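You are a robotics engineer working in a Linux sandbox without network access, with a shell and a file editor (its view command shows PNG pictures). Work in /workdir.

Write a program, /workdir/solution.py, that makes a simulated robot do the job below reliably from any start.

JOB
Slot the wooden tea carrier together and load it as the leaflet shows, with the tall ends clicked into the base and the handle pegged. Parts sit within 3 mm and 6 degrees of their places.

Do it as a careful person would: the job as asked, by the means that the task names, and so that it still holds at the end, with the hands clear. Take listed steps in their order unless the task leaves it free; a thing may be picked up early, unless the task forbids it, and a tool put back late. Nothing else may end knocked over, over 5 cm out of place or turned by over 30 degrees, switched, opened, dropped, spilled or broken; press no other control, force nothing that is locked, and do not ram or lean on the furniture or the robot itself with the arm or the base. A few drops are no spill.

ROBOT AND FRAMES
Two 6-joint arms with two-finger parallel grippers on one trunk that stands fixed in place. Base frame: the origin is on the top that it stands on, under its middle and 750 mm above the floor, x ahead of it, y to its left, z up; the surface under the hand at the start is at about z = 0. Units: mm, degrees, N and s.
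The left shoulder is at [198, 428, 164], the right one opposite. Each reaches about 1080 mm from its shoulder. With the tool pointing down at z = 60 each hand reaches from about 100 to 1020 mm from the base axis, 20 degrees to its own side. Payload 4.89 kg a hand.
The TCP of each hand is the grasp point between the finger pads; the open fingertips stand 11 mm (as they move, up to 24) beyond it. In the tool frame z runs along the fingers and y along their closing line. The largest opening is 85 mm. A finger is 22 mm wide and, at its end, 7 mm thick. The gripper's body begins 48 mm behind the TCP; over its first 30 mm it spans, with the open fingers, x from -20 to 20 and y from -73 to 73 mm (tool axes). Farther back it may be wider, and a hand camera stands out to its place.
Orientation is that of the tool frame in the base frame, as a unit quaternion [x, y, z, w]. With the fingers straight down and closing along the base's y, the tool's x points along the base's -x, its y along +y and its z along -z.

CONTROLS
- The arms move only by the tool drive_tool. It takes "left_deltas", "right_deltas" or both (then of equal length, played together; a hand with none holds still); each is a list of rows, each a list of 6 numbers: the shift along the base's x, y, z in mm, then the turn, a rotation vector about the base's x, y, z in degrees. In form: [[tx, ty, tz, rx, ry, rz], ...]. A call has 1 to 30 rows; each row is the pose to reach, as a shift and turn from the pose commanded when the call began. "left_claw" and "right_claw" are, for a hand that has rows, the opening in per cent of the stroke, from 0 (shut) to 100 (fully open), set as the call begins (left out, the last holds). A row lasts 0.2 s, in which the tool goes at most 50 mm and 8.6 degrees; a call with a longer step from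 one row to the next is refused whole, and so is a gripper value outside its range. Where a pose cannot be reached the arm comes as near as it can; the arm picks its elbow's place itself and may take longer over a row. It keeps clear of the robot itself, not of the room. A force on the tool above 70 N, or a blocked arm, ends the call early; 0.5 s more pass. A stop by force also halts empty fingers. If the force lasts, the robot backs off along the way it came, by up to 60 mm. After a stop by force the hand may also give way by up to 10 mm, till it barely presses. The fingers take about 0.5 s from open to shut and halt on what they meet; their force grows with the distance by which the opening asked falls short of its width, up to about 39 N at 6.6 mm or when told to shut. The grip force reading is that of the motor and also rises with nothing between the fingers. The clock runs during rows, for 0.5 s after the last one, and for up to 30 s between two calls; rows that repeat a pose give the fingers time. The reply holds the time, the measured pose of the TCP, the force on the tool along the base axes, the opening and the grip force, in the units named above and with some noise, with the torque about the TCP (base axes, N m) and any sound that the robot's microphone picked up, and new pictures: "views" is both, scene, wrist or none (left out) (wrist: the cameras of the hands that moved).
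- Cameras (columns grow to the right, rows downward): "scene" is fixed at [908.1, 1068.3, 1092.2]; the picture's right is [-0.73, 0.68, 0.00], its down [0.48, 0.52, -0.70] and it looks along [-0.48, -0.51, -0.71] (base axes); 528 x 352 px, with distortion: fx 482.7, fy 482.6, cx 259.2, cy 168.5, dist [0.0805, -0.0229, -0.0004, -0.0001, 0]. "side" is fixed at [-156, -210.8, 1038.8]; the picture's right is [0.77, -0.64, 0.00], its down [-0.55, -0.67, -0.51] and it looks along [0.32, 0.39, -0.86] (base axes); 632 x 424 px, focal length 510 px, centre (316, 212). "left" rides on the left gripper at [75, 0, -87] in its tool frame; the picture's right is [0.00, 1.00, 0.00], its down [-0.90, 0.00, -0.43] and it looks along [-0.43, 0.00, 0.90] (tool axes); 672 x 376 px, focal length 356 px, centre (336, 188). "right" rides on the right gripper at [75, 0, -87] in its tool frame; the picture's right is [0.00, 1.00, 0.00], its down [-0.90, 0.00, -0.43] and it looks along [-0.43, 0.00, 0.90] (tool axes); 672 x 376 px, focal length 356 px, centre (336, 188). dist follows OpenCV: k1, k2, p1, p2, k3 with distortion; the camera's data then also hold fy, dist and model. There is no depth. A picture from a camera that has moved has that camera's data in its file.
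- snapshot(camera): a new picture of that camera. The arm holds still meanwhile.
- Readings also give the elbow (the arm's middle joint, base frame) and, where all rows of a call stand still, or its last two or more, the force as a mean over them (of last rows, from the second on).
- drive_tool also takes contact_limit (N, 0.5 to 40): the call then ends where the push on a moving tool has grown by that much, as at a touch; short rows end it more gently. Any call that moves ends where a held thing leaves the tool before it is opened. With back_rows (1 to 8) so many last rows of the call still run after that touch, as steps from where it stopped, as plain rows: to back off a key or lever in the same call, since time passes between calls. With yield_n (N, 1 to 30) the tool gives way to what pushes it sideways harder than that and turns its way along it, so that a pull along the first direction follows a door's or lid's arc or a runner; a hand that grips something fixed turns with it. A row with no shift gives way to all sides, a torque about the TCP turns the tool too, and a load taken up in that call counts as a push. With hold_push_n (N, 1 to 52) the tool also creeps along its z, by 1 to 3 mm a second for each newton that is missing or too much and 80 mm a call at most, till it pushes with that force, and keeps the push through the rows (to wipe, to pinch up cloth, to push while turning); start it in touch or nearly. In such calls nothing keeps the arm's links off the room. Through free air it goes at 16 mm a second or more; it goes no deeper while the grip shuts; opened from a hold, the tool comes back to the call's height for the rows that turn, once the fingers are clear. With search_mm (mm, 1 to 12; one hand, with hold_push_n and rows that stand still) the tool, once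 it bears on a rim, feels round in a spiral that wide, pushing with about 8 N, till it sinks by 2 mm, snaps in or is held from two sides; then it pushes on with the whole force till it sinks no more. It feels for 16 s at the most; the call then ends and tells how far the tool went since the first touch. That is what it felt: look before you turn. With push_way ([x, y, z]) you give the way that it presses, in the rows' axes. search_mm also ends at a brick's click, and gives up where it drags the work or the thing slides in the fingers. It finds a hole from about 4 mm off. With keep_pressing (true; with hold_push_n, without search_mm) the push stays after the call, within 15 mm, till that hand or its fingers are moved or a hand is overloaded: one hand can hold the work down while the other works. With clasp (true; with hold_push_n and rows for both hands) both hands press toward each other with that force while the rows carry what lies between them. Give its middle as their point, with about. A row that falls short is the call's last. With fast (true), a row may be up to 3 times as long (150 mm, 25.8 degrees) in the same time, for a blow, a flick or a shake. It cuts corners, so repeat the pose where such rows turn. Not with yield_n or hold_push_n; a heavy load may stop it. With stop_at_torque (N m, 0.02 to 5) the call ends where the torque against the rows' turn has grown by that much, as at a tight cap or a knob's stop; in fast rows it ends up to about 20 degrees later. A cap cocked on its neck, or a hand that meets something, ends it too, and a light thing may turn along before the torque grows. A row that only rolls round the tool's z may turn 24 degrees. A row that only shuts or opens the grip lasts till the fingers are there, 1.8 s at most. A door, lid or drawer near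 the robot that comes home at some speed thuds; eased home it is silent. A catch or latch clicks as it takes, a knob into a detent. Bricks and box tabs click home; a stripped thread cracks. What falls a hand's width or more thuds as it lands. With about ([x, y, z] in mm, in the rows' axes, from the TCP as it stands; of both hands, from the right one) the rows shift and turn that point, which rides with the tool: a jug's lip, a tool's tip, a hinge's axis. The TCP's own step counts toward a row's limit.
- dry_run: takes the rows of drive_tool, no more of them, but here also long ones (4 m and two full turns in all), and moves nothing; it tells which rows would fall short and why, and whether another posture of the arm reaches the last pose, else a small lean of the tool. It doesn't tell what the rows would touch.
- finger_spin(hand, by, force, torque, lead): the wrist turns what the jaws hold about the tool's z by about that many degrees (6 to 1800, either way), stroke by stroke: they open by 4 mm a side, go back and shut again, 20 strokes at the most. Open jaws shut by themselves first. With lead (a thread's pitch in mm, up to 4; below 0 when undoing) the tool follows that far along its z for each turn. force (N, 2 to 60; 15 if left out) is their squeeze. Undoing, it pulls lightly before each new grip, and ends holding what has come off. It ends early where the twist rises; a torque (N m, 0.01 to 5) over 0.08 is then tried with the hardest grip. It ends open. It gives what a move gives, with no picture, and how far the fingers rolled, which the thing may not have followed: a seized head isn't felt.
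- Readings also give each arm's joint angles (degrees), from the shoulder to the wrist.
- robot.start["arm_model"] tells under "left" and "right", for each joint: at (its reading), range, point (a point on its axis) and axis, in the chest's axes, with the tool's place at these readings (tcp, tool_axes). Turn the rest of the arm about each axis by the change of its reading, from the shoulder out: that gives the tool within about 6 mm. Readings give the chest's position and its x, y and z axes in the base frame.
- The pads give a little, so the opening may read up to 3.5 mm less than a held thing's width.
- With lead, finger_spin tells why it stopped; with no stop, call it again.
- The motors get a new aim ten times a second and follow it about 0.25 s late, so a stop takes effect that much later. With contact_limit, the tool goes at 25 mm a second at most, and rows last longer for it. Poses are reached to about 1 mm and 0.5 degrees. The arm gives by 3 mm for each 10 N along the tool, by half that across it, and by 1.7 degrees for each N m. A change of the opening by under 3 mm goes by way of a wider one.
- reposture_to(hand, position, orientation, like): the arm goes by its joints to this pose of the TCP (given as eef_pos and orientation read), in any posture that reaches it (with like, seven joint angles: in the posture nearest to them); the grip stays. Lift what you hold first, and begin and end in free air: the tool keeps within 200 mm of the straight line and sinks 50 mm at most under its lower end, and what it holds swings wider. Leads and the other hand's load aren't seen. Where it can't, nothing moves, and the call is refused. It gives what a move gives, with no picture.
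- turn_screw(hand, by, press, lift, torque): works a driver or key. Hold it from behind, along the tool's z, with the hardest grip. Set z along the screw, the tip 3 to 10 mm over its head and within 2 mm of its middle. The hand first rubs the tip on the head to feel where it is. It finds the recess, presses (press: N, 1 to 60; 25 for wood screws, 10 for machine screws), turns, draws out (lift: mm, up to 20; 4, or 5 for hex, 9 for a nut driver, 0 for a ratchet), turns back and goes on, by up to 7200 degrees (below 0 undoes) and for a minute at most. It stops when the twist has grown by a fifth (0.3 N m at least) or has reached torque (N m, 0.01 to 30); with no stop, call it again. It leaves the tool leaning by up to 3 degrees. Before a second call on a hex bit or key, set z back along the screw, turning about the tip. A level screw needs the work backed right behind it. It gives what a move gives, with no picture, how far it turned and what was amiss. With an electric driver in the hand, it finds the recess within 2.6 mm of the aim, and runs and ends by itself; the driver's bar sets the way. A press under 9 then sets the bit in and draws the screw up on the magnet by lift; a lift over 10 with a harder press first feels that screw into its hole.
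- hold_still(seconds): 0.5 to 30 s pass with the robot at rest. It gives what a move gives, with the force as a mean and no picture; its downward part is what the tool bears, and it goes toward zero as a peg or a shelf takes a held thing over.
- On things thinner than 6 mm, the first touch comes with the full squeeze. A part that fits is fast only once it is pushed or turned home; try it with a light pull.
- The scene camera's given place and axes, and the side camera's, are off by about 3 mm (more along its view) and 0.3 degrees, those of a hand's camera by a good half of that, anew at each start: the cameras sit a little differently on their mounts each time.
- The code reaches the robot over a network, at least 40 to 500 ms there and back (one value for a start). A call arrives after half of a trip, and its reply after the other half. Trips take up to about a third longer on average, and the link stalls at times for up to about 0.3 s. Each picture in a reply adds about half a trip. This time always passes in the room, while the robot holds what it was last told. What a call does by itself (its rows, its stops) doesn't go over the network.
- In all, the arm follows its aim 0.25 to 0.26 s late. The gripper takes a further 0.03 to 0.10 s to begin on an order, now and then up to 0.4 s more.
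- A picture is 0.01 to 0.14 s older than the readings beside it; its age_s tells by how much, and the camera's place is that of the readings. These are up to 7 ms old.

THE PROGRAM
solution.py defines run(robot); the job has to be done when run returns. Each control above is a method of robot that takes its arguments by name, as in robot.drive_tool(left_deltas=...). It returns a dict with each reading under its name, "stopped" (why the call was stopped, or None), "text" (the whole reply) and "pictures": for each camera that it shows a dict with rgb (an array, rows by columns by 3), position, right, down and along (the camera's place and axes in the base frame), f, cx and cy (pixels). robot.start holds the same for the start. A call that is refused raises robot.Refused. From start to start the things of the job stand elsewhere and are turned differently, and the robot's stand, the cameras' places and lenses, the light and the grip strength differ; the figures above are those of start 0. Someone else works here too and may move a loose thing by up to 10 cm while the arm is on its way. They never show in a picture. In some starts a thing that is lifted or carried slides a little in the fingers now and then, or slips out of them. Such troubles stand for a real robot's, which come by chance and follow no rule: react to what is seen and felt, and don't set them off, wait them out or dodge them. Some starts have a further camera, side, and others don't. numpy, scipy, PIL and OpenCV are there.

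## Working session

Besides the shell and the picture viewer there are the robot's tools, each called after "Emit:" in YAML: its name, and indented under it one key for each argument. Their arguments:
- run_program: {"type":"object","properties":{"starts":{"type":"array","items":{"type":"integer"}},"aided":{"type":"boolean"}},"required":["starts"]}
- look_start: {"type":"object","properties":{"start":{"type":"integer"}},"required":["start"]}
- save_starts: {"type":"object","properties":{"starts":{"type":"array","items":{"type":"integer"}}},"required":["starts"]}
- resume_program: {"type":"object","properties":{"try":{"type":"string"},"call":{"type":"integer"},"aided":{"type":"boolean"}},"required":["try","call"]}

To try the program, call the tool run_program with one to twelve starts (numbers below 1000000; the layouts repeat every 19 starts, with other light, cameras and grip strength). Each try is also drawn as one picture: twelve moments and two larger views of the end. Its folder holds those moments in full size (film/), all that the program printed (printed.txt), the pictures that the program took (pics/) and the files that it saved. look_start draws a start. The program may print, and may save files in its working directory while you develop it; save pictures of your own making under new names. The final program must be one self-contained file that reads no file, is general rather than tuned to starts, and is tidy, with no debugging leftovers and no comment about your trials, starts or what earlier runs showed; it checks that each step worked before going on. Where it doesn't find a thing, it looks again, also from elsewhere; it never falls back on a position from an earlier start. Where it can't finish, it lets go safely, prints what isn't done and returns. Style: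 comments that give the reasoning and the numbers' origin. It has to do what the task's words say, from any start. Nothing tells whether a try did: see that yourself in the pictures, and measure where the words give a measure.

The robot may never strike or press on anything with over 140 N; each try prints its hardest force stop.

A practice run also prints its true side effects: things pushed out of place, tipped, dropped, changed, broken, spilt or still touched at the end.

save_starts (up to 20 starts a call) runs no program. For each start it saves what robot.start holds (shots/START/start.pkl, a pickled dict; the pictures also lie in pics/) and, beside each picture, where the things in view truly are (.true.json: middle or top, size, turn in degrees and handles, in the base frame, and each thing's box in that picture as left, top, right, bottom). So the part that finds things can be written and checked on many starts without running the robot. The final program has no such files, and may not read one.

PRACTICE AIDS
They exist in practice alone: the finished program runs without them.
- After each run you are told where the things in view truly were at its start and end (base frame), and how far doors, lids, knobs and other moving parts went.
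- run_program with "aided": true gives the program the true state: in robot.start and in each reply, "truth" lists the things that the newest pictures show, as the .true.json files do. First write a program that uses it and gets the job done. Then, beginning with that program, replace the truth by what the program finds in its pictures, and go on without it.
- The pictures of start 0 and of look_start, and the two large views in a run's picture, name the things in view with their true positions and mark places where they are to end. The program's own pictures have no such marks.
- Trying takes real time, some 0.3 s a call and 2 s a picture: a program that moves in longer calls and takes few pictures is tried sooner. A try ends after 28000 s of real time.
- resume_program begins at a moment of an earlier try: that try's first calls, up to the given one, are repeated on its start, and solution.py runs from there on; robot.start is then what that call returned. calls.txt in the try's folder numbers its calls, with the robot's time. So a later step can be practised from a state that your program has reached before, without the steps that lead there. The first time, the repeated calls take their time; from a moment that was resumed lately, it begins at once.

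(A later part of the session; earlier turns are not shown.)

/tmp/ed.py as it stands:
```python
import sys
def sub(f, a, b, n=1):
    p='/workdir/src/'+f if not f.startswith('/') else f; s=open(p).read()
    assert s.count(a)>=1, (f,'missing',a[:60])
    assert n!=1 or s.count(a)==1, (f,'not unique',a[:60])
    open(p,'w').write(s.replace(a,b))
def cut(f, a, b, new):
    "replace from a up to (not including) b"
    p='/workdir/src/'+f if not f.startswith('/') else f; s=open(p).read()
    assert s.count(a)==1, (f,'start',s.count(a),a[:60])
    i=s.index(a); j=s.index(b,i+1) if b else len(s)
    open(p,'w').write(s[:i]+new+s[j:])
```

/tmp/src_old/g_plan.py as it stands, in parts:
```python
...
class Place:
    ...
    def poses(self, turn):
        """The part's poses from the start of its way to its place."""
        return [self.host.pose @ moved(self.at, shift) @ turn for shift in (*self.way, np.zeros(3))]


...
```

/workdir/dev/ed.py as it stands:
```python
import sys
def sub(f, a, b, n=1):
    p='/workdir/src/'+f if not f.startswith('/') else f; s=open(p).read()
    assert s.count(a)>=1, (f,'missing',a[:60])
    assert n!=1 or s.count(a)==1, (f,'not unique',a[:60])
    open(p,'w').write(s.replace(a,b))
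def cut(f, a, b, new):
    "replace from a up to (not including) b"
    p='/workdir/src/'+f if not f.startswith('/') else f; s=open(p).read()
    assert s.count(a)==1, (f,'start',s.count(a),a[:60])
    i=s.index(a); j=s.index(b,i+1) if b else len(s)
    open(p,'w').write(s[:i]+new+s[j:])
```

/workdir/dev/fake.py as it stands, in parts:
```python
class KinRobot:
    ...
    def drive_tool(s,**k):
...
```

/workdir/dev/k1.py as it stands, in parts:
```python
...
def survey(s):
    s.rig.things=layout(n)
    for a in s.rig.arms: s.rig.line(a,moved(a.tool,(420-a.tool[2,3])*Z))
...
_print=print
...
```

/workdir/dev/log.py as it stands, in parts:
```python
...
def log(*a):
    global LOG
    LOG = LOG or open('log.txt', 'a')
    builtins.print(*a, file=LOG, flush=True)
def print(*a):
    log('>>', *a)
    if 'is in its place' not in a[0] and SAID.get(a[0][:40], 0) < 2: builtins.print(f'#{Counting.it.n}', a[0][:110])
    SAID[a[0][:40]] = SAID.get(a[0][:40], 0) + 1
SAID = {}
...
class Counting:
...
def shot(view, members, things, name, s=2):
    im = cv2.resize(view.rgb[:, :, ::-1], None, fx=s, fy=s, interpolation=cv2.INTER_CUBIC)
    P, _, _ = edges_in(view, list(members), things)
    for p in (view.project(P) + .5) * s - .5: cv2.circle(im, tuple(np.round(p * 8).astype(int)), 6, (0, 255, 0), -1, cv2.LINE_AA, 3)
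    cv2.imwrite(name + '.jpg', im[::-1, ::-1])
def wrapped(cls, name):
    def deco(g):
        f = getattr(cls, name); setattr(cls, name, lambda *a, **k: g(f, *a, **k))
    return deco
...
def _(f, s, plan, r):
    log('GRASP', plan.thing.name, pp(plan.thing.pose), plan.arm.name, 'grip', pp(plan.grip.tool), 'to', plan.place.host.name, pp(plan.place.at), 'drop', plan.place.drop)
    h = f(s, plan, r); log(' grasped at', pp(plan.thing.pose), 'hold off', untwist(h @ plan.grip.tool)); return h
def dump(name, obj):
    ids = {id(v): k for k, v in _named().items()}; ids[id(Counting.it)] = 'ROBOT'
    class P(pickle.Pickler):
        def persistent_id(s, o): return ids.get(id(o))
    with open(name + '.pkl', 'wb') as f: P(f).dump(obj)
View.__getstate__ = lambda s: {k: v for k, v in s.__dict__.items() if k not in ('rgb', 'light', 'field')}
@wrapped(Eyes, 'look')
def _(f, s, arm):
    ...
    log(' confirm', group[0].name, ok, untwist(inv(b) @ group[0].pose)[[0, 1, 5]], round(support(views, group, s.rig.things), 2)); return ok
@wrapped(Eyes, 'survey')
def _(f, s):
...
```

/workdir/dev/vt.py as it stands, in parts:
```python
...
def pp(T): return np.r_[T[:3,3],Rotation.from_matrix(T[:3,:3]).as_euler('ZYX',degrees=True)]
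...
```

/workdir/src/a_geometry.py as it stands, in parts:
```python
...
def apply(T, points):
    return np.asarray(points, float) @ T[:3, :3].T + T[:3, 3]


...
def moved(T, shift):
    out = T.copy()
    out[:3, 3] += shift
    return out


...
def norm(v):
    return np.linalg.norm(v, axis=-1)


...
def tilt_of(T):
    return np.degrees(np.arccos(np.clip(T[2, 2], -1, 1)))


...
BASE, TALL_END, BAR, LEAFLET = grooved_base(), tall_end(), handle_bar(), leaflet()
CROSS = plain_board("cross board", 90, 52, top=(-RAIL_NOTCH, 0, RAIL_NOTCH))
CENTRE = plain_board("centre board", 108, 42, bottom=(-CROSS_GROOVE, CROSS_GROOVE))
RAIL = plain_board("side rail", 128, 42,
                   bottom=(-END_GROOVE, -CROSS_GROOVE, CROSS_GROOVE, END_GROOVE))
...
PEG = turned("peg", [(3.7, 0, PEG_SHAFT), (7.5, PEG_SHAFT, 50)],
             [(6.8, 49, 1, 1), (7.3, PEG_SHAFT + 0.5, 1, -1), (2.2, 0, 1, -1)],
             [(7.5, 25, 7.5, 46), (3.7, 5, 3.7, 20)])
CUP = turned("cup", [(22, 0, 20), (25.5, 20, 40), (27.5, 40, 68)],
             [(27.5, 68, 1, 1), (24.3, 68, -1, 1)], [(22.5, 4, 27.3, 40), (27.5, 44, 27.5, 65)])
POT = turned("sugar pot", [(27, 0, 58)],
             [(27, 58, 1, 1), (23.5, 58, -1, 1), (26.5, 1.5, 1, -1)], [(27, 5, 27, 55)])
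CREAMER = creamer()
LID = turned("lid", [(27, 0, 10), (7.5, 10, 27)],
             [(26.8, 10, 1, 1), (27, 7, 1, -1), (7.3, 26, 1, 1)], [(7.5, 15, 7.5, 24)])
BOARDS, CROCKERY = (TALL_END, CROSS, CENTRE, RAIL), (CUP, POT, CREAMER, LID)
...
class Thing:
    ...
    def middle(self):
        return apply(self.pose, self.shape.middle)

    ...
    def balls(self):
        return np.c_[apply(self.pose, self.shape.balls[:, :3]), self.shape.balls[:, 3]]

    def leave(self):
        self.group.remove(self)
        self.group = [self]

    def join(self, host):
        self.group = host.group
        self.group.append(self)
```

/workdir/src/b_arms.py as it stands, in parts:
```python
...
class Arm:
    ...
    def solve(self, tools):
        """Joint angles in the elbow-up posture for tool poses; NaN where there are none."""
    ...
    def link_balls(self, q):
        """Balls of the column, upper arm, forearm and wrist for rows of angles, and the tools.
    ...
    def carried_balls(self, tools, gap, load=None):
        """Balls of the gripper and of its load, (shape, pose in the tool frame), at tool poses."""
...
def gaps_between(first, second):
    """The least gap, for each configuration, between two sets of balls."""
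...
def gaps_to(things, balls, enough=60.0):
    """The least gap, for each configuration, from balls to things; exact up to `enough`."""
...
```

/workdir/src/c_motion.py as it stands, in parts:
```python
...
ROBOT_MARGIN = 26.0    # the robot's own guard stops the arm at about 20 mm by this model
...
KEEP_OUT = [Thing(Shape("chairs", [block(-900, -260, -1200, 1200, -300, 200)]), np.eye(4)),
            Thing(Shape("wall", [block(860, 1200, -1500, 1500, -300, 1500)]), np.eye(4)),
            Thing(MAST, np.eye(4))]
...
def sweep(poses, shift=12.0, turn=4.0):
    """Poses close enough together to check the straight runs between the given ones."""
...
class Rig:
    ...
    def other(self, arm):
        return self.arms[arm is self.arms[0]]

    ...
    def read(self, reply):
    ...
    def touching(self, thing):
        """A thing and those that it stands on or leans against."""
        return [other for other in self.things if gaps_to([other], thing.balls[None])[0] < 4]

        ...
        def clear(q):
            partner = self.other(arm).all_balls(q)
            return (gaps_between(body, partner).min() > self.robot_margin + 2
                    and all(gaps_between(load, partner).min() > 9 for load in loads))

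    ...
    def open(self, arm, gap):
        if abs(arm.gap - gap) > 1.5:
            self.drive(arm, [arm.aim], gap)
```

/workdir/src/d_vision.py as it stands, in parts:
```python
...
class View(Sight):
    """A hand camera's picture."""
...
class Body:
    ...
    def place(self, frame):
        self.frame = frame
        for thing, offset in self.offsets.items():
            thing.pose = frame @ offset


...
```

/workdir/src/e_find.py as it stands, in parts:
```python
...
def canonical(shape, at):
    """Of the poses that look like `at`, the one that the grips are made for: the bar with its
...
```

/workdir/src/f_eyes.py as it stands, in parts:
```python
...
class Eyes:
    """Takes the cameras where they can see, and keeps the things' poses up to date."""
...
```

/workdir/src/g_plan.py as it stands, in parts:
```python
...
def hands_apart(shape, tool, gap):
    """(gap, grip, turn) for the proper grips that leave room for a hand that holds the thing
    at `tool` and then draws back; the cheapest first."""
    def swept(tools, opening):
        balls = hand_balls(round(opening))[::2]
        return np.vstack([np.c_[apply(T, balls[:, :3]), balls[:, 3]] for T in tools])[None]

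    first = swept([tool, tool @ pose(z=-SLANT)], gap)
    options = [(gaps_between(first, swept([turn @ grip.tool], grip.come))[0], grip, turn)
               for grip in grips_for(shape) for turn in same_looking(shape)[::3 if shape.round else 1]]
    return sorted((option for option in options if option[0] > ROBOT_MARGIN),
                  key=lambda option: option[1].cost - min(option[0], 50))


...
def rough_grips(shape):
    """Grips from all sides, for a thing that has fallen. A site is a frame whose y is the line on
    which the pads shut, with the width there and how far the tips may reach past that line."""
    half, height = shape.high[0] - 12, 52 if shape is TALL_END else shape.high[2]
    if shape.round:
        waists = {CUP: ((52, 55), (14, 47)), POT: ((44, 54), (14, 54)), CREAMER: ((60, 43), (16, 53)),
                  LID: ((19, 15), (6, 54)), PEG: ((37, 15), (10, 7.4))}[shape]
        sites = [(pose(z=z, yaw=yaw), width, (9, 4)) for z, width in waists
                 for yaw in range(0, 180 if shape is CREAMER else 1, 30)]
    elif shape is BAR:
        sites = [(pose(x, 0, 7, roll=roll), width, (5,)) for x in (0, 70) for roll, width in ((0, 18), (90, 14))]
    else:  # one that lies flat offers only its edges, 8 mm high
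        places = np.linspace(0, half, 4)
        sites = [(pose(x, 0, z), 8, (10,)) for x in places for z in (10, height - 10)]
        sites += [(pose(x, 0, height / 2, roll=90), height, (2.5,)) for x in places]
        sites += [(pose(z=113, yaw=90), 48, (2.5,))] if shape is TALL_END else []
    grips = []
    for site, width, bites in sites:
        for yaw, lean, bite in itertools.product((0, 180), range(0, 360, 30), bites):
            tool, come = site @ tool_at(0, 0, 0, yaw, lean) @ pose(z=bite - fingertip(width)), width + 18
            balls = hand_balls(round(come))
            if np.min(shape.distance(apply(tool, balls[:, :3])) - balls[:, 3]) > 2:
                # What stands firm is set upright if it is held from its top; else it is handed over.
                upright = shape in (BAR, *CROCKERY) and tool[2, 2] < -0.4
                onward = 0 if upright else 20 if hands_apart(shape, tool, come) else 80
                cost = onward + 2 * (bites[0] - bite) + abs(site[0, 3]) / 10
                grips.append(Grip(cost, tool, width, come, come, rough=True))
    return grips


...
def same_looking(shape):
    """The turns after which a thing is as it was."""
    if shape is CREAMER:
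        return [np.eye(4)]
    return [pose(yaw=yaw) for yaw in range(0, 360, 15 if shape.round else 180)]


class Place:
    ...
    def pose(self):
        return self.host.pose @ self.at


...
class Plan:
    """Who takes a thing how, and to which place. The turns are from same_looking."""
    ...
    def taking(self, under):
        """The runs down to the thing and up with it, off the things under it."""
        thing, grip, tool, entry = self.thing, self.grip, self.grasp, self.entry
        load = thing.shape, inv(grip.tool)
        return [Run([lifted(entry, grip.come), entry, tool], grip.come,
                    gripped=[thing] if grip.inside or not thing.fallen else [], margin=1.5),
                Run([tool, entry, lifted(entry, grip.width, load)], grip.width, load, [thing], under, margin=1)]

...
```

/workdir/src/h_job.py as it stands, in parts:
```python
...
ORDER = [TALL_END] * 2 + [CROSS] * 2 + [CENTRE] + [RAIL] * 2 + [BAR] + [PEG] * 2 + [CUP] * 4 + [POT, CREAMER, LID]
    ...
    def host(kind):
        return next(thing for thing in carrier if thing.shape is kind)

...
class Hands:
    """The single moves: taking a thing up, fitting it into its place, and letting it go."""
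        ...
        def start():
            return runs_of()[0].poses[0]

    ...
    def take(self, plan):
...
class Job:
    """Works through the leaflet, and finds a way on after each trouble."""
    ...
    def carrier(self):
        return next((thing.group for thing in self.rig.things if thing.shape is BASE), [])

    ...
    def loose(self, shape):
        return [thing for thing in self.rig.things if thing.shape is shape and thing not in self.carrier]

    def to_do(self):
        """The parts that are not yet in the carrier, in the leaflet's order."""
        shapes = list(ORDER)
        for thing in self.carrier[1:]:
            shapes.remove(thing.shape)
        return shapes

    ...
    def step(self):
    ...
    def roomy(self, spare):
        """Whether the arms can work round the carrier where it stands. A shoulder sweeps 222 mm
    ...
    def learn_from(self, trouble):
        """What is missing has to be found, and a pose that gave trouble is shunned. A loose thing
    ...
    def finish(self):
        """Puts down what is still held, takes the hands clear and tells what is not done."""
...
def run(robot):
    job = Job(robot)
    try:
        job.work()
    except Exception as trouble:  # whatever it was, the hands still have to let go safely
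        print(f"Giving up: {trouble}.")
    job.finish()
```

```bash
cd /workdir; cat > dev/k3.py <<'E'
"recovery of fallen things on the kinematic stand-in: k3.py layout kind..."
__name__='x'; exec(open('/workdir/dev/k1.py').read())
import traceback
_shut=Hands.shut_on
def shut(s,plan):
    s.rig.robot.width=plan.grip.width
    if s.rig.other(plan.arm).held: out.append('HANDOVER')
    return _shut(s,plan)
Hands.shut_on=shut
def find_again(s,group,near): out.append('REFIND')
Eyes.find_again=find_again
CASES={'tal':(TALL_END,[pose(roll=90),pose(roll=-90)]),'cro':(CROSS,[pose(roll=90),pose(roll=180)]),'cen':(CENTRE,[pose(roll=90)]),'sid':(RAIL,[pose(roll=90),pose(roll=-90)]),
 'han':(BAR,[pose(),pose(roll=90)]),'peg':(PEG,[pose(pitch=85)]),'cup':(CUP,[pose(pitch=86),pose(pitch=180)]),'sug':(POT,[pose(pitch=90),pose(pitch=180)]),
 'cre':(CREAMER,[pose(pitch=90)@pose(yaw=70),pose(pitch=180)]),'lid':(LID,[pose(pitch=140)])}
n=int(sys.argv[1]); rb=KinRobot(n); out=[]; job=Job(rb); job.eyes.survey(); rng=np.random.default_rng(n)
kinds=sys.argv[2:] or list(CASES)
for kind in kinds:
    shape,postures=CASES[kind]
    while job.to_do()[0] is not shape or job.holder or len(job.carrier)==2 and not job.roomy(0): job.step()
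    for posture in postures:
        ids={id(v):v for v in globals().values() if isinstance(v,(Shape,Thing))}
        j=copy.deepcopy(job,dict(ids)); t=j.loose(shape)[0]; t.leave(); rig=j.rig
        while True:
            at=pose(*rng.uniform((120,-350),(450,450)),0,rng.uniform(0,360))@posture
            t.pose=canonical(shape,moved(at,-apply(at,shape.corners)[:,2].min()*Z))
            if gaps_to([o for o in rig.things+KEEP_OUT if o is not t],t.balls[None])[0]>10 and min(norm(t.middle[:2]-a.hub[:2]) for a in rig.arms)>220: break
        t.fallen=tilt_of(t.pose)>8; out.clear(); t0=time.time(); p0=pp(t.pose).round()
        if not t.fallen:
            for o in j.loose(shape)[1:]: rig.things.remove(o)
        for i in range(12):
            try: j.step()
            except Trouble as e: out.append(f'<<{e}>>'); j.learn_from(e)
            except Exception: traceback.print_exc(); break
            if t in j.carrier or sum('<<' in o for o in out)>2: break
        _print(n,kind,p0,'OK' if t in j.carrier else 'FAIL',f'{time.time()-t0:.0f}s',' '.join(o for o in out if not o.startswith('(T')),flush=True)
E
(OMP_NUM_THREADS=1 timeout 550 python3 dev/k3.py 0 > /tmp/k3_0.txt 2>&1 &) ; OMP_NUM_THREADS=1 timeout 550 python3 dev/k3.py 3 > /tmp/k3_3.txt 2>&1; sleep 5; cut -c1-420 /tmp/k3_0.txt /tmp/k3_3.txt
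```

```text
0 tal [ 434. -326.    4.   24.    0.   90.] OK 5s tal:r>? <<the tall end is not held so that the left hand can take it>> HANDOVER
0 tal [177.  46.   4. 129.   0. -90.] FAIL 8s tal:l <<no hand can bring the tall end to its place>> <<no hand can bring the tall end to its place>> <<no hand can bring the tall end to its place>>
0 cro [ 126. -218.    4. -166.    0.   90.] OK 3s cro:l>? HANDOVER
0 cro [209. -55.  52. -55.   0. 180.] OK 2s cro:r>? HANDOVER
0 cen [147.  17.   4. 112.   0.  90.] FAIL 6s cen:r>? REFIND cen:r>? REFIND cen:r>? REFIND cen:r>? REFIND
0 sid [ 137. -172.    4.   30.   -0.   90.] OK 4s sid:l>? HANDOVER
0 sid [ 167. -195.    4.    5.    0.  -90.] OK 2s sid:l>? HANDOVER
0 han [ 266. -306.    0.  115.    0.    0.] OK 4s han:r
0 han [146. 193.   9.  78.   0.  90.] FAIL 8s <<no hand can bring the handle bar to its place>> <<no hand can bring the handle bar to its place>> <<no hand can bring the handle bar to its place>>
0 peg [ 339. -182.    5.  -37.  -85.    0.] OK 1s peg:r55
0 cup [ 228. -153.   25.   99.  -86.   -0.] OK 4s cup:l30>? HANDOVER
0 cup [ 159.  -48.   68. -177.   -0.  180.] OK 3s cup:r>? HANDOVER
0 sug [335. -81.  27. -90. -90.   0.] OK 12s sug:r>? REFIND sug:r33>? HANDOVER
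0 sug [ 420. -344.   58.   -7.   -0.  180.] OK 3s sug:r>? HANDOVER
0 cre [ 169. -165.   26.   -7.   20.   90.] OK 6s cre:l31>? REFIND cre:r74
0 cre [ 193. -184.   74.  141.    0.  180.] OK 3s cre:r>? HANDOVER
0 lid [320.  11.  26. 159. -40. 180.] OK 4s lid:r40>? HANDOVER
3 tal [ 165. -212.    4. -112.    0.   90.] FAIL 8s tal:l <<no hand can bring the tall end to its place>> <<no hand can bring the tall end to its place>> <<no hand can bring the tall end to its place>>
3 tal [ 365. -350.    4.  163.    0.  -90.] OK 4s tal:r>? REFIND tal:r>? HANDOVER
3 cro [ 271. -347.    4.    9.    0.   90.] OK 4s cro:l>? HANDOVER
3 cro [ 162. -211.   52. -178.    0.  180.] OK 2s cro:l>? HANDOVER
3 cen [429. 151.   4.  94.   0.  90.] OK 5s cen:l>? HANDOVER
3 sid [426. 117.   4.  94.   0.  90.] FAIL 14s sid:r <<no hand can bring the side rail to its place>> <<no hand can bring the side rail to its place>> <<no hand can bring the side rail to its place>>
3 sid [ 135. -132.    4.  -63.    0.  -90.] FAIL 11s sid:r <<no hand can bring the side rail to its place>> <<no hand can bring the side rail to its place>> <<no hand can bring the side rail to its place>>
3 han [189. 115.   0. -86.   0.   0.] OK 5s han:r
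3 han [124. -74.   9. -68.   0.  90.] FAIL 8s <<no hand can bring the handle bar to its place>> <<no hand can bring the handle bar to its place>> <<no hand can bring the handle bar to its place>>
3 peg [ 314. -100.    5.   52.  -85.    0.] OK 9s peg:l5>? REFIND peg:r45
3 cup [ 133.   11.   25. -109.  -86.    0.] OK 4s cup:r43
3 cup [168.  48.  68.  23.  -0. 180.] OK 4s cup:r>? HANDOVER
3 sug [ 239. -246.   27.   23.  -90.    0.] OK 5s sug:l33>? HANDOVER
3 sug [ 153.   46.   58. -104.    0.  180.] OK 3s sug:r>? HANDOVER
3 cre [ 216. -198.   26. -163.   20.   90.] OK 8s cre:r31>? REFIND cre:r63
3 cre [ 303. -176.   74.   97.    0.  180.] OK 3s cre:r>? HANDOVER
3 lid [132. 121.  26.  52. -40. 180.] OK 3s lid:r10>? HANDOVER
```

```bash
cd /workdir; cat > dev/k4.py <<'E'
__name__='x'; exec(open('/workdir/dev/k1.py').read())
def why(rig,arm,run):
    q=arm.solve(sweep(run.poses))
    if np.isnan(q).any(): return 'unreach'
    other=rig.other(arm); (column, upper, fore, wrist), tools = arm.link_balls(q)
    hand, load = arm.carried_balls(tools, run.gap, run.load); links=np.concatenate([upper, fore, wrist], 1); trunk=np.concatenate([column, upper], 1)
    o={}
    for t in rig.things+KEEP_OUT:
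        o['link-'+t.name]=gaps_to([t],links).min()-(24 if t in KEEP_OUT else 8)
        if t not in run.gripped: o['hand-'+t.name]=min(o.get('hand-'+t.name,99),gaps_to([t],hand).min()-run.margin-5*(t in KEEP_OUT))
        if t not in (*run.gripped,*run.bearing): o['load-'+t.name]=min(o.get('load-'+t.name,99),gaps_to([t],load).min()-run.margin-5*(t in KEEP_OUT))
    o['trunk']=gaps_between(hand,trunk).min()-rig.robot_margin; o['floor']=(hand[...,2]-hand[...,3]).min()-run.margin+1; o['loadtrunk']=gaps_between(load,trunk).min()-7
    k=min(o,key=o.get); return f'{k}:{o[k]:.1f}'
def case(n,shape,p,steps=0):
    global out
    globals()['n']=n; rb=KinRobot(n); out=[]; job=Job(rb); job.eyes.survey(); rig=job.rig
    t=job.loose(shape)[0]; t.leave(); t.pose=pose(*p); t.fallen=True
    _print(shape.name,len(rough_grips(shape)))
    for g in rough_grips(shape):
        for turn in same_looking(shape):
            p=Plan(None,t,g,turn)
            if 180-tilt_of(p.grasp)<50:
                _print(round(g.cost),pp(turn@g.tool).round(),g.width,[[why(rig,a,r) for r in p.taking(rig.touching(t))] for a in rig.arms])
case(0,TALL_END,(177,46,4,129,0,-90)); case(3,RAIL,(426,117,4,94,0,90)); case(3,BAR,(124,-74,9,-68,0,90)); case(0,CENTRE,(147,17,4,112,0,90))
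E
python3 dev/k4.py | cut -c1-200
```

```text
tall end 136
28 [  78.  -18.   26. -180.    0.   90.] 52 [['unreach', 'unreach'], ['hand-mast:-5.6', 'load-mast:-22.0']]
28 [ 69. -15.  26. 150.   0.  90.] 52 [['unreach', 'unreach'], ['hand-mast:-16.7', 'hand-mast:-13.5']]
28 [ -69.  -15.   26. -150.    0.   90.] 52 [['unreach', 'unreach'], ['floor:0.8', 'load-mast:-29.6']]
28 [-78. -18.  26. 180.   0.  90.] 52 [['unreach', 'unreach'], ['hand-cup:-3.7', 'load-mast:-22.0']]
28 [-87. -15.  26. 150.   0.  90.] 52 [['unreach', 'unreach'], ['hand-cup:-20.0', 'hand-cup:-14.1']]
28 [  87.  -15.   26. -150.    0.   90.] 52 [['unreach', 'unreach'], ['hand-cup:-23.0', 'load-mast:-29.6']]
28 [ 78. -18.  26.   0.   0. -90.] 52 [['hand-mast:-5.6', 'load-mast:-22.0'], ['hand-mast:-5.6', 'load-mast:-22.0']]
28 [ 87. -15.  26.  30.   0. -90.] 52 [['unreach', 'unreach'], ['hand-cup:-23.0', 'load-mast:-29.6']]
28 [-87. -15.  26. -30.   0. -90.] 52 [['hand-cup:-20.0', 'hand-cup:-14.1'], ['hand-cup:-20.0', 'hand-cup:-14.1']]
28 [-78. -18.  26.  -0.  -0. -90.] 52 [['hand-cup:-3.7', 'load-mast:-22.0'], ['hand-cup:-3.7', 'load-mast:-22.0']]
28 [-69. -15.  26.  30.  -0. -90.] 52 [['floor:0.8', 'load-mast:-29.6'], ['floor:0.8', 'load-mast:-29.6']]
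28 [ 69. -15.  26. -30.   0. -90.] 52 [['hand-mast:-16.7', 'hand-mast:-13.5'], ['hand-mast:-16.7', 'hand-mast:-13.5']]
80 [ -0. -16. 122. -90.  60. 180.] 48 [['link-mast:-73.5', 'link-mast:-73.5'], ['hand-mast:-44.0', 'hand-mast:-38.6']]
80 [ -0. -18. 113.  90.  90.   0.] 48 [['hand-mast:-35.6', 'hand-mast:-35.0'], ['hand-mast:-35.6', 'hand-mast:-35.0']]
80 [ -0. -16. 104.  90.  60.   0.] 48 [['hand-mast:-12.9', 'hand-mast:-12.8'], ['hand-mast:-12.9', 'hand-mast:-12.8']]
80 [ -0. -16. 104. -90. -60.   0.] 48 [['hand-mast:-12.9', 'hand-mast:-12.8'], ['hand-mast:-12.9', 'hand-mast:-12.8']]
80 [ -0. -18. 113. -90. -90.   0.] 48 [['hand-mast:-35.6', 'hand-mast:-35.0'], ['hand-mast:-35.6', 'hand-mast:-35.0']]
80 [ -0. -16. 122.  90. -60. 180.] 48 [['link-mast:-73.5', 'link-mast:-73.5'], ['hand-mast:-44.0', 'hand-mast:-38.6']]
80 [  -0.  -16.  122.  -90.   60. -180.] 48 [['link-mast:-73.5', 'link-mast:-73.5'], ['hand-mast:-44.0', 'hand-mast:-38.6']]
80 [ -0. -18. 113.  90.  90.   0.] 48 [['hand-mast:-35.6', 'hand-mast:-35.0'], ['hand-mast:-35.6', 'hand-mast:-35.0']]
80 [ -0. -16. 104.  90.  60.   0.] 48 [['hand-mast:-12.9', 'hand-mast:-12.8'], ['hand-mast:-12.9', 'hand-mast:-12.8']]
80 [ -0. -16. 104. -90. -60.   0.] 48 [['hand-mast:-12.9', 'hand-mast:-12.8'], ['hand-mast:-12.9', 'hand-mast:-12.8']]
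80 [ -0. -18. 113. -90. -90.   0.] 48 [['hand-mast:-35.6', 'hand-mast:-35.0'], ['hand-mast:-35.6', 'hand-mast:-35.0']]
80 [ -0. -16. 122.  90. -60. 180.] 48 [['link-mast:-73.5', 'link-mast:-73.5'], ['hand-mast:-44.0', 'hand-mast:-38.6']]
side rail 184
20 [ 0. 19. 21. -0.  0. 90.] 42.0 [['hand-base:-8.4', 'hand-base:0.6'], ['hand-base:-8.4', 'hand-base:0.6']]
20 [ 10.  17.  21. -30.   0.  90.] 42.0 [['hand-base:-9.1', 'floor:-2.4'], ['hand-base:-9.1', 'floor:-2.4']]
20 [-10.  17.  21.  30.   0.  90.] 42.0 [['hand-base:-8.5', 'floor:-2.4'], ['hand-base:-8.5', 'floor:-2.4']]
20 [ 0. 19. 21.  0.  0. 90.] 42.0 [['hand-base:-8.4', 'hand-base:0.6'], ['hand-base:-8.4', 'hand-base:0.6']]
20 [ 10.  17.  21. -30.   0.  90.] 42.0 [['hand-base:-9.1', 'floor:-2.4'], ['hand-base:-9.1', 'floor:-2.4']]
20 [-10.  17.  21.  30.   0.  90.] 42.0 [['hand-base:-8.5', 'floor:-2.4'], ['hand-base:-8.5', 'floor:-2.4']]
20 [  0.  19.  21. 180.   0. -90.] 42.0 [['hand-base:-8.4', 'hand-base:0.6'], ['hand-base:-8.4', 'hand-base:0.6']]
20 [ -10.   17.   21. -150.    0.  -90.] 42.0 [['hand-base:-8.5', 'floor:-2.4'], ['hand-base:-8.5', 'floor:-2.4']]
20 [ 10.  17.  21. 150.   0. -90.] 42.0 [['hand-base:-9.1', 'floor:-2.4'], ['hand-base:-9.1', 'floor:-2.4']]
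20 [  0.  19.  21. 180.   0. -90.] 42.0 [['hand-base:-8.4', 'hand-base:0.6'], ['hand-base:-8.4', 'hand-base:0.6']]
20 [ -10.   17.   21. -150.   -0.  -90.] 42.0 [['hand-base:-8.5', 'floor:-2.4'], ['hand-base:-8.5', 'floor:-2.4']]
20 [ 10.  17.  21. 150.   0. -90.] 42.0 [['hand-base:-9.1', 'floor:-2.4'], ['hand-base:-9.1', 'floor:-2.4']]
24 [-39.  19.  21.  -0.   0.  90.] 42.0 [['hand-base:-7.8', 'floor:1.5'], ['hand-base:-7.8', 'floor:1.5']]
24 [-29.  17.  21. -30.   0.  90.] 42.0 [['hand-base:-8.0', 'floor:-2.4'], ['hand-base:-8.0', 'floor:-2.4']]
24 [29. 17. 21. 30.  0. 90.] 42.0 [['hand-base:-9.6', 'floor:-2.4'], ['hand-base:-9.6', 'floor:-2.4']]
24 [39. 19. 21.  0.  0. 90.] 42.0 [['hand-base:-8.4', 'hand-base:-0.5'], ['hand-base:-8.4', 'hand-base:-0.5']]
24 [ 48.  17.  21. -30.   0.  90.] 42.0 [['hand-base:-10.2', 'hand-tall end:-5.7'], ['hand-base:-10.2', 'hand-tall end:-5.7']]
24 [-48.  17.  21.  30.   0.  90.] 42.0 [['hand-base:-7.6', 'floor:-2.4'], ['hand-base:-7.6', 'floor:-2.4']]
24 [-39.  19.  21. 180.   0. -90.] 42.0 [['hand-base:-7.8', 'floor:1.5'], ['hand-base:-7.8', 'floor:1.5']]
24 [ -48.   17.   21. -150.    0.  -90.] 42.0 [['hand-base:-7.6', 'floor:-2.4'], ['hand-base:-7.6', 'floor:-2.4']]
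24 [ 48.  17.  21. 150.   0. -90.] 42.0 [['hand-base:-10.2', 'floor:-2.4'], ['hand-base:-10.2', 'floor:-2.4']]
24 [ 39.  19.  21. 180.   0. -90.] 42.0 [['hand-base:-8.4', 'hand-base:-0.5'], ['hand-base:-8.4', 'hand-base:-0.5']]
24 [  29.   17.   21. -150.   -0.  -90.] 42.0 [['hand-base:-9.6', 'floor:-2.4'], ['hand-base:-9.6', 'floor:-2.4']]
24 [-29.  17.  21. 150.   0. -90.] 42.0 [['hand-base:-8.0', 'floor:-2.4'], ['hand-base:-8.0', 'floor:-2.4']]
28 [-77.  19.  21.  -0.   0.  90.] 42.0 [['hand-base:-6.7', 'floor:1.5'], ['hand-base:-6.7', 'floor:1.5']]
28 [-68.  17.  21. -30.   0.  90.] 42.0 [['hand-base:-6.9', 'floor:-2.4'], ['hand-base:-6.9', 'floor:-2.4']]
28 [68. 17. 21. 30.  0. 90.] 42.0 [['hand-base:-10.7', 'floor:-2.4'], ['hand-base:-10.7', 'floor:-2.4']]
28 [77. 19. 21.  0.  0. 90.] 42.0 [['hand-base:-8.4', 'hand-base:-1.6'], ['hand-base:-8.4', 'hand-base:-1.6']]
28 [ 87.  17.  21. -30.   0.  90.] 42.0 [['hand-base:-11.3', 'hand-cross board:-4.3'], ['hand-base:-11.3', 'hand-cross board:-4.3']]
28 [-87.  17.  21.  30.   0.  90.] 42.0 [['hand-base:-6.6', 'floor:-2.4'], ['hand-base:-6.6', 'floor:-2.4']]
28 [-77.  19.  21. 180.   0. -90.] 42.0 [['hand-base:-6.7', 'floor:1.5'], ['hand-base:-6.7', 'floor:1.5']]
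28 [ -87.   17.   21. -150.    0.  -90.] 42.0 [['hand-base:-6.6', 'hand-side rail:-3.7'], ['hand-base:-6.6', 'hand-side rail:-3.7']]
28 [ 87.  17.  21. 150.   0. -90.] 42.0 [['hand-base:-11.3', 'floor:-2.4'], ['hand-base:-11.3', 'floor:-2.4']]
28 [ 77.  19.  21. 180.   0. -90.] 42.0 [['hand-base:-8.4', 'hand-base:-1.6'], ['hand-base:-8.4', 'hand-base:-1.6']]
28 [  68.   17.   21. -150.   -0.  -90.] 42.0 [['hand-base:-10.7', 'floor:-2.4'], ['hand-base:-10.7', 'floor:-2.4']]
28 [-68.  17.  21. 150.   0. -90.] 42.0 [['hand-base:-6.9', 'floor:-2.4'], ['hand-base:-6.9', 'floor:-2.4']]
32 [-116.   19.   21.   -0.    0.   90.] 42.0 [['hand-base:-5.6', 'floor:1.5'], ['hand-base:-5.6', 'floor:1.5']]
32 [-106.   17.   21.  -30.    0.   90.] 42.0 [['hand-base:-5.8', 'floor:-2.4'], ['hand-base:-5.8', 'floor:-2.4']]
32 [106.  17.  21.  30.   0.  90.] 42.0 [['hand-base:-10.6', 'floor:-2.4'], ['hand-base:-10.6', 'floor:-2.4']]
32 [116.  19.  21.   0.   0.  90.] 42.0 [['hand-base:-5.4', 'hand-base:-2.5'], ['hand-base:-5.4', 'hand-base:-2.5']]
32 [126.  17.  21. -30.   0.  90.] 42.0 [['hand-tall end:-13.7', 'hand-tall end:-12.9'], ['unreach', 'unreach']]
32 [-126.   17.   21.   30.    0.   90.] 42.0 [['hand-base:-5.5', 'floor:-2.4'], ['hand-base:-5.5', 'floor:-2.4']]
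32 [-116.   19.   21.  180.    0.  -90.] 42.0 [['hand-base:-5.6', 'floor:1.5'], ['hand-base:-5.6', 'floor:1.5']]
32 [-126.   17.   21. -150.    0.  -90.] 42.0 [['hand-base:-5.5', 'hand-side rail:-3.7'], ['hand-base:-5.5', 'hand-side rail:-3.7']]
32 [126.  17.  21. 150.   0. -90.] 42.0 [['hand-tall end:-13.7', 'hand-tall end:-12.9'], ['unreach', 'unreach']]
32 [116.  19.  21. 180.   0. -90.] 42.0 [['hand-base:-5.4', 'hand-base:-2.5'], ['hand-base:-5.4', 'hand-base:-2.5']]
32 [ 106.   17.   21. -150.   -0.  -90.] 42.0 [['hand-base:-10.6', 'floor:-2.4'], ['hand-base:-10.6', 'floor:-2.4']]
32 [-106.   17.   21.  150.    0.  -90.] 42.0 [['hand-base:-5.8', 'floor:-2.4'], ['hand-base:-5.8', 'floor:-2.4']]
handle bar 56
20 [ 0. 19.  7. -0.  0. 90.] 14 [['unreach', 'unreach'], ['hand-cup:-20.1', 'load-mast:-17.1']]
20 [  9.  16.   7. -30.   0.  90.] 14 [['unreach', 'unreach'], ['unreach', 'unreach']]
20 [-9. 16.  7. 30.  0. 90.] 14 [['unreach', 'unreach'], ['hand-mast:-26.5', 'hand-mast:-26.0']]
20 [ 0. 19.  7.  0.  0. 90.] 14 [['unreach', 'unreach'], ['hand-cup:-20.1', 'load-mast:-17.1']]
20 [  9.  16.   7. -30.   0.  90.] 14 [['unreach', 'unreach'], ['unreach', 'unreach']]
20 [-9. 16.  7. 30.  0. 90.] 14 [['unreach', 'unreach'], ['hand-mast:-26.5', 'hand-mast:-26.0']]
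20 [ -0.  19.   7. 180.   0. -90.] 14 [['hand-cup:-20.1', 'load-mast:-17.1'], ['hand-cup:-20.1', 'load-mast:-17.1']]
20 [  -9.   16.    7. -150.    0.  -90.] 14 [['hand-mast:-26.5', 'hand-mast:-26.0'], ['hand-mast:-26.5', 'hand-mast:-26.0']]
20 [  9.  16.   7. 150.   0. -90.] 14 [['hand-cup:-23.6', 'hand-cup:-22.1'], ['unreach', 'unreach']]
20 [  0.  19.   7. 180.   0. -90.] 14 [['hand-cup:-20.1', 'load-mast:-17.1'], ['hand-cup:-20.1', 'load-mast:-17.1']]
20 [  -9.   16.    7. -150.   -0.  -90.] 14 [['hand-mast:-26.5', 'hand-mast:-26.0'], ['hand-mast:-26.5', 'hand-mast:-26.0']]
20 [  9.  16.   7. 150.   0. -90.] 14 [['hand-cup:-23.6', 'hand-cup:-22.1'], ['unreach', 'unreach']]
27 [-70.  19.   7.  -0.   0.  90.] 14 [['unreach', 'unreach'], ['hand-mast:-32.8', 'hand-mast:-32.3']]
27 [-61.  16.   7. -30.   0.  90.] 14 [['unreach', 'unreach'], ['hand-mast:-8.1', 'load-mast:-18.1']]
27 [61. 16.  7. 30.  0. 90.] 14 [['unreach', 'unreach'], ['hand-cup:-23.6', 'hand-cup:-22.1']]
27 [70. 19.  7.  0.  0. 90.] 14 [['unreach', 'unreach'], ['hand-cup:-1.7', 'load-mast:-17.1']]
27 [ 79.  16.   7. -30.   0.  90.] 14 [['unreach', 'unreach'], ['unreach', 'unreach']]
27 [-79.  16.   7.  30.   0.  90.] 14 [['unreach', 'unreach'], ['hand-mast:-35.7', 'hand-mast:-34.1']]
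27 [-70.  19.   7. 180.   0. -90.] 14 [['hand-mast:-32.8', 'hand-mast:-32.3'], ['hand-mast:-32.8', 'hand-mast:-32.3']]
27 [ -79.   16.    7. -150.    0.  -90.] 14 [['hand-mast:-35.7', 'hand-mast:-34.1'], ['hand-mast:-35.7', 'hand-mast:-34.1']]
27 [ 79.  16.   7. 150.   0. -90.] 14 [['floor:0.8', 'load-mast:-18.1'], ['unreach', 'unreach']]
27 [ 70.  19.   7. 180.   0. -90.] 14 [['hand-cup:-1.7', 'load-mast:-17.1'], ['hand-cup:-1.7', 'load-mast:-17.1']]
27 [  61.   16.    7. -150.   -0.  -90.] 14 [['hand-cup:-23.6', 'hand-cup:-22.1'], ['hand-cup:-23.6', 'hand-cup:-22.1']]
27 [-61.  16.   7. 150.   0. -90.] 14 [['hand-mast:-8.1', 'load-mast:-18.1'], ['hand-mast:-8.1', 'load-mast:-18.1']]
centre board 200
80 [ 0. 19. 21. -0.  0. 90.] 42.0 [['floor:4.3', 'floor:1.5'], ['floor:4.3', 'floor:1.5']]
80 [ 10.  17.  21. -30.   0.  90.] 42.0 [['unreach', 'unreach'], ['hand-mast:-4.1', 'floor:-2.4']]
80 [-10.  17.  21.  30.   0.  90.] 42.0 [['floor:-0.1', 'floor:-2.4'], ['floor:-0.1', 'floor:-2.4']]
80 [ 0. 19. 21.  0.  0. 90.] 42.0 [['floor:4.3', 'floor:1.5'], ['floor:4.3', 'floor:1.5']]
80 [ 10.  17.  21. -30.   0.  90.] 42.0 [['unreach', 'unreach'], ['hand-mast:-4.1', 'floor:-2.4']]
80 [-10.  17.  21.  30.   0.  90.] 42.0 [['floor:-0.1', 'floor:-2.4'], ['floor:-0.1', 'floor:-2.4']]
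80 [  0.  19.  21. 180.   0. -90.] 42.0 [['floor:4.3', 'floor:1.5'], ['floor:4.3', 'floor:1.5']]
80 [ -10.   17.   21. -150.    0.  -90.] 42.0 [['unreach', 'unreach'], ['floor:-0.1', 'floor:-2.4']]
80 [ 10.  17.  21. 150.   0. -90.] 42.0 [['unreach', 'unreach'], ['hand-mast:-4.1', 'floor:-2.4']]
80 [  0.  19.  21. 180.   0. -90.] 42.0 [['floor:4.3', 'floor:1.5'], ['floor:4.3', 'floor:1.5']]
80 [ -10.   17.   21. -150.   -0.  -90.] 42.0 [['unreach', 'unreach'], ['floor:-0.1', 'floor:-2.4']]
80 [ 10.  17.  21. 150.   0. -90.] 42.0 [['unreach', 'unreach'], ['hand-mast:-4.1', 'floor:-2.4']]
23 [-32.  19.  21.  -0.   0.  90.] 42.0 [['floor:4.3', 'floor:1.5'], ['floor:4.3', 'floor:1.5']]
83 [-22.  17.  21. -30.   0.  90.] 42.0 [['hand-mast:-2.0', 'floor:-2.4'], ['hand-mast:-2.0', 'floor:-2.4']]
83 [22. 17. 21. 30.  0. 90.] 42.0 [['floor:-0.1', 'floor:-2.4'], ['floor:-0.1', 'floor:-2.4']]
23 [32. 19. 21.  0.  0. 90.] 42.0 [['hand-mast:-2.3', 'hand-mast:-0.6'], ['hand-mast:-2.3', 'hand-mast:-0.6']]
23 [ 42.  17.  21. -30.   0.  90.] 42.0 [['unreach', 'unreach'], ['hand-cup:-12.1', 'hand-cup:-11.6']]
23 [-42.  17.  21.  30.   0.  90.] 42.0 [['floor:-0.1', 'floor:-2.4'], ['floor:-0.1', 'floor:-2.4']]
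23 [-32.  19.  21. 180.   0. -90.] 42.0 [['floor:4.3', 'floor:1.5'], ['floor:4.3', 'floor:1.5']]
23 [ -42.   17.   21. -150.    0.  -90.] 42.0 [['unreach', 'unreach'], ['floor:-0.1', 'floor:-2.4']]
23 [ 42.  17.  21. 150.   0. -90.] 42.0 [['unreach', 'unreach'], ['floor:-0.1', 'floor:-2.4']]
23 [ 32.  19.  21. 180.   0. -90.] 42.0 [['hand-mast:-2.3', 'hand-mast:-0.6'], ['hand-mast:-2.3', 'hand-mast:-0.6']]
83 [  22.   17.   21. -150.   -0.  -90.] 42.0 [['unreach', 'unreach'], ['floor:-0.1', 'floor:-2.4']]
83 [-22.  17.  21. 150.   0. -90.] 42.0 [['hand-mast:-2.0', 'floor:-2.4'], ['hand-mast:-2.0', 'floor:-2.4']]
26 [-64.  19.  21.  -0.   0.  90.] 42.0 [['floor:4.3', 'floor:1.5'], ['floor:4.3', 'floor:1.5']]
26 [-54.  17.  21. -30.   0.  90.] 42.0 [['floor:-0.1', 'floor:-2.4'], ['floor:-0.1', 'floor:-2.4']]
26 [54. 17. 21. 30.  0. 90.] 42.0 [['floor:-0.1', 'floor:-2.4'], ['floor:-0.1', 'floor:-2.4']]
26 [64. 19. 21.  0.  0. 90.] 42.0 [['hand-mast:3.7', 'floor:1.5'], ['hand-mast:3.7', 'floor:1.5']]
26 [ 74.  17.  21. -30.   0.  90.] 42.0 [['unreach', 'unreach'], ['hand-cup:-25.2', 'hand-cup:-24.7']]
26 [-74.  17.  21.  30.   0.  90.] 42.0 [['hand-cup:-15.9', 'hand-cup:-14.6'], ['hand-cup:-15.9', 'hand-cup:-14.6']]
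26 [-64.  19.  21. 180.   0. -90.] 42.0 [['floor:4.3', 'floor:1.5'], ['floor:4.3', 'floor:1.5']]
26 [ -74.   17.   21. -150.    0.  -90.] 42.0 [['unreach', 'unreach'], ['hand-cup:-15.9', 'hand-cup:-14.6']]
26 [ 74.  17.  21. 150.   0. -90.] 42.0 [['unreach', 'unreach'], ['hand-cup:-19.7', 'hand-cup:-17.8']]
26 [ 64.  19.  21. 180.   0. -90.] 42.0 [['hand-mast:3.7', 'floor:1.5'], ['hand-mast:3.7', 'floor:1.5']]
26 [  54.   17.   21. -150.   -0.  -90.] 42.0 [['unreach', 'unreach'], ['floor:-0.1', 'floor:-2.4']]
26 [-54.  17.  21. 150.   0. -90.] 42.0 [['floor:-0.1', 'floor:-2.4'], ['floor:-0.1', 'floor:-2.4']]
30 [-96.  19.  21.  -0.   0.  90.] 42.0 [['hand-cup:-14.0', 'hand-cup:-10.6'], ['hand-cup:-14.0', 'hand-cup:-10.6']]
30 [-86.  17.  21. -30.   0.  90.] 42.0 [['floor:-0.1', 'floor:-2.4'], ['floor:-0.1', 'floor:-2.4']]
30 [86. 17. 21. 30.  0. 90.] 42.0 [['hand-mast:-3.5', 'hand-mast:-2.7'], ['hand-mast:-3.5', 'hand-mast:-2.7']]
30 [96. 19. 21.  0.  0. 90.] 42.0 [['hand-cup:-20.7', 'hand-cup:-14.8'], ['hand-cup:-20.7', 'hand-cup:-14.8']]
30 [106.  17.  21. -30.   0.  90.] 42.0 [['unreach', 'unreach'], ['hand-cup:-22.2', 'hand-cup:-20.2']]
30 [-106.   17.   21.   30.    0.   90.] 42.0 [['hand-cup:-22.1', 'hand-cup:-18.0'], ['hand-cup:-22.1', 'hand-cup:-18.0']]
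30 [-96.  19.  21. 180.   0. -90.] 42.0 [['hand-cup:-14.0', 'hand-cup:-10.6'], ['hand-cup:-14.0', 'hand-cup:-10.6']]
30 [-106.   17.   21. -150.    0.  -90.] 42.0 [['unreach', 'unreach'], ['hand-cup:-22.1', 'hand-cup:-18.0']]
30 [106.  17.  21. 150.   0. -90.] 42.0 [['unreach', 'unreach'], ['hand-cup:-22.2', 'hand-cup:-19.5']]
30 [ 96.  19.  21. 180.   0. -90.] 42.0 [['hand-cup:-20.7', 'hand-cup:-14.8'], ['hand-cup:-20.7', 'hand-cup:-14.8']]
30 [  86.   17.   21. -150.   -0.  -90.] 42.0 [['hand-mast:-3.5', 'hand-mast:-2.7'], ['hand-mast:-3.5', 'hand-mast:-2.7']]
30 [-86.  17.  21. 150.   0. -90.] 42.0 [['floor:-0.1', 'floor:-2.4'], ['floor:-0.1', 'floor:-2.4']]
```

```bash
cd /workdir; python3 - <<'E'
exec(open('/workdir/dev/ed.py').read())
sub('g_plan.py','''    return sorted((option for option in options if option[0] > ROBOT_MARGIN),''','''    return sorted((option for option in options if option[0] > ROBOT_MARGIN + 4),''')
sub('g_plan.py','''                onward = 0 if upright else 20 if hands_apart(shape, tool, come) else 80
''','''                room = 0 if upright else max((gap for gap, _, _ in hands_apart(shape, tool, come)), default=0)
                onward = 0 if upright else 20 + 1.5 * max(55 - room, 0)
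''')
L='/workdir/dev/log.py'
sub(L,"""    log('>>', *a)
""","""    log('>>', *a)
    if a[0].startswith('Giving up'): log(traceback.format_exc())
""")
sub(L,"""'to', plan.place.host.name, pp(plan.place.at), 'drop', plan.place.drop)""","""*(('to', plan.place.host.name, pp(plan.place.at), 'drop', plan.place.drop) if plan.place else ['rough']))""")
sub(L,"""@wrapped(Eyes, 'look')""","""def _copy_view(s): v = object.__new__(View); v.__dict__.update(s.__dict__); return v
View.__copy__ = _copy_view
@wrapped(Eyes, 'look')""")
sub(L,"""@wrapped(Eyes, 'survey')""","""def truth_near(thing, views):
    ts = [t for v in views for t in Counting.it.truths.get(v.call, ()) if thing.name.split()[-1] in t['name'].split()[1:] and 'rack' not in t['name']]
    t = min(ts, key=lambda t: norm(np.array(t['centre']) - thing.middle) - 300 * (t['tilt'] > 8), default=None)
    return t and f"TRUE {t['centre']} tilt {t['tilt']} yaw {t['yaw']} mine-true {thing.middle - t['centre']}"
_fit_fallen = fit_fallen
def fit_fallen(views, thing, things, region, random):
    name = f'f{Counting.it.n}'; dump(name, (thing, things, views, region)); t0 = time.process_time()
    score = _fit_fallen(views, thing, things, region, random)
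    log(' fallen', name, thing.name, len(views), f'score {score:.2f} cpu {time.process_time() - t0:.0f}', thing.middle, f'tilt {tilt_of(thing.pose):.0f}', truth_near(thing, views))
    for k, v in enumerate(views[:3]): shot(v, [thing], things, f'{name}_{k}')
    return score
@wrapped(Hands, 'hand_over')
def _(f, s, give, take):
    log('HANDOVER', give.thing.name, pp(give.goal), 'taker grip', pp(take.grip.tool)); f(s, give, take)
@wrapped(Eyes, 'survey')""")
E
cat > dev/drop.py <<'E'

# ---- practice only: short jobs in which every part is dropped once ----
DROPPED, COUNT, DROPS = set(), {}, []
@wrapped(Rig, 'drive')
def _(f, s, arm, poses, opening=None, **o):
    t = arm.held
    if t and t not in DROPPED and t.shape in DROPS and opening is None:
        left = COUNT.setdefault(t, int(DICE.integers(3, 50)))
        COUNT[t] -= len(poses)
        if COUNT[t] <= 0 or o:
            DROPPED.add(t)
            if left > 0 and not o: f(s, arm, poses[:left])
            log('DROP', t.name, t.middle); builtins.print(f'#{Counting.it.n} drop {t.name} z{t.middle[2]:.0f}')
            s.robot.drive_tool(**{arm.name + '_deltas': [[0] * 6] * 3, arm.name + '_claw': min(100, (arm.gap + 25) / .85)})
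            f(s, arm, [arm.aim] * 4, 0)
            log('STILL HELD'); return f(s, arm, [arm.aim])
    return f(s, arm, poses, opening, **o)
GONE = []
@wrapped(Job, 'loose')
def _(f, s, shape): return [t for t in f(s, shape) if t not in GONE]
@wrapped(Job, 'work')
def _(f, s):
    global DICE, PATIENCE
    PATIENCE = 5
    DICE = np.random.default_rng(int(s.rig.robot.start['pictures']['left']['rgb'].sum()))
    s.eyes.survey(); s.eyes.survey = lambda: None; s.inspected = True
    x = s.carrier[0].pose[0, 3]
    menus = MENUS if 'MENUS' in globals() else [([TALL_END] * 2 + [CROSS] * 2, BOARDS), ([CROSS] * 2 + [CENTRE] + [RAIL] * 2, (CENTRE, RAIL)), ([CUP, POT, CREAMER, LID], CROCKERY), ([TALL_END] * 2 + [BAR, PEG, PEG], (BAR, PEG))]
    ORDER[:], DROPS[:] = menus[DICE.integers(len(menus))]
    if BAR not in ORDER: s.roomy = lambda spare: True
    while s.to_do():
        try: f(s)
        except Exception as e:
            log(traceback.format_exc()); print(f'ABANDON {e}'); shape = s.to_do()[0]; ORDER.remove(shape)
            GONE.extend(t for t in DROPPED if t not in s.carrier); s.lost.clear()
            if s.holder: s.finish()
            if s.holder or shape in (BAR, POT): return
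E
(OMP_NUM_THREADS=1 timeout 250 python3 dev/k3.py 0 cro cen sid > /tmp/k3_0.txt 2>&1 &) ; OMP_NUM_THREADS=1 timeout 250 python3 dev/k3.py 5 tal cen han cup sug > /tmp/k3_3.txt 2>&1; cut -c1-220 /tmp/k3_0.txt /tmp/k3_3.txt; ./build.sh dev/log.py dev/drop.py
```

```text
0 cro [ 309. -345.    4.  -82.    0.   90.] OK 3s cro:r>? HANDOVER
0 cro [ 144.   50.   52.  -92.    0. -180.] OK 2s cro:r>? HANDOVER
0 cen [180. -13.   4. 136.   0.  90.] OK 2s cen:r>? HANDOVER
0 sid [ 434. -326.    4.   24.    0.   90.] OK 3s sid:r>? HANDOVER
0 sid [ 318. -327.    4.  122.    0.  -90.] OK 2s sid:l>? HANDOVER
5 tal [127. 149.   4. 167.   0.  90.] OK 3s tal:l>? HANDOVER
5 tal [208.  -1.   4.  91.   0. -90.] FAIL 8s tal:l <<no hand can bring the tall end to its place>> <<no hand can bring the tall end to its place>> <<no hand can bring the tall end to its place>>
5 cen [ 251. -218.    4.  -55.    0.   90.] OK 2s cen:l>? HANDOVER
5 han [ 210. -175.    0.  -66.    0.    0.] OK 11s han:r>T han:l
5 han [203.  95.   9.  86.   0.  90.] OK 5s han:r>? HANDOVER
5 cup [ 238. -206.   25.  132.  -86.    0.] OK 1s cup:r73
5 cup [179. 112.  68. -71.   0. 180.] OK 4s cup:l>? HANDOVER
5 sug [175. 180.  27. 140. -90.   0.] OK 4s sug:l30>? HANDOVER
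5 sug [ 205.   11.   58. -135.   -0.  180.] OK 2s sug:l>? HANDOVER
3073 solution.py
```

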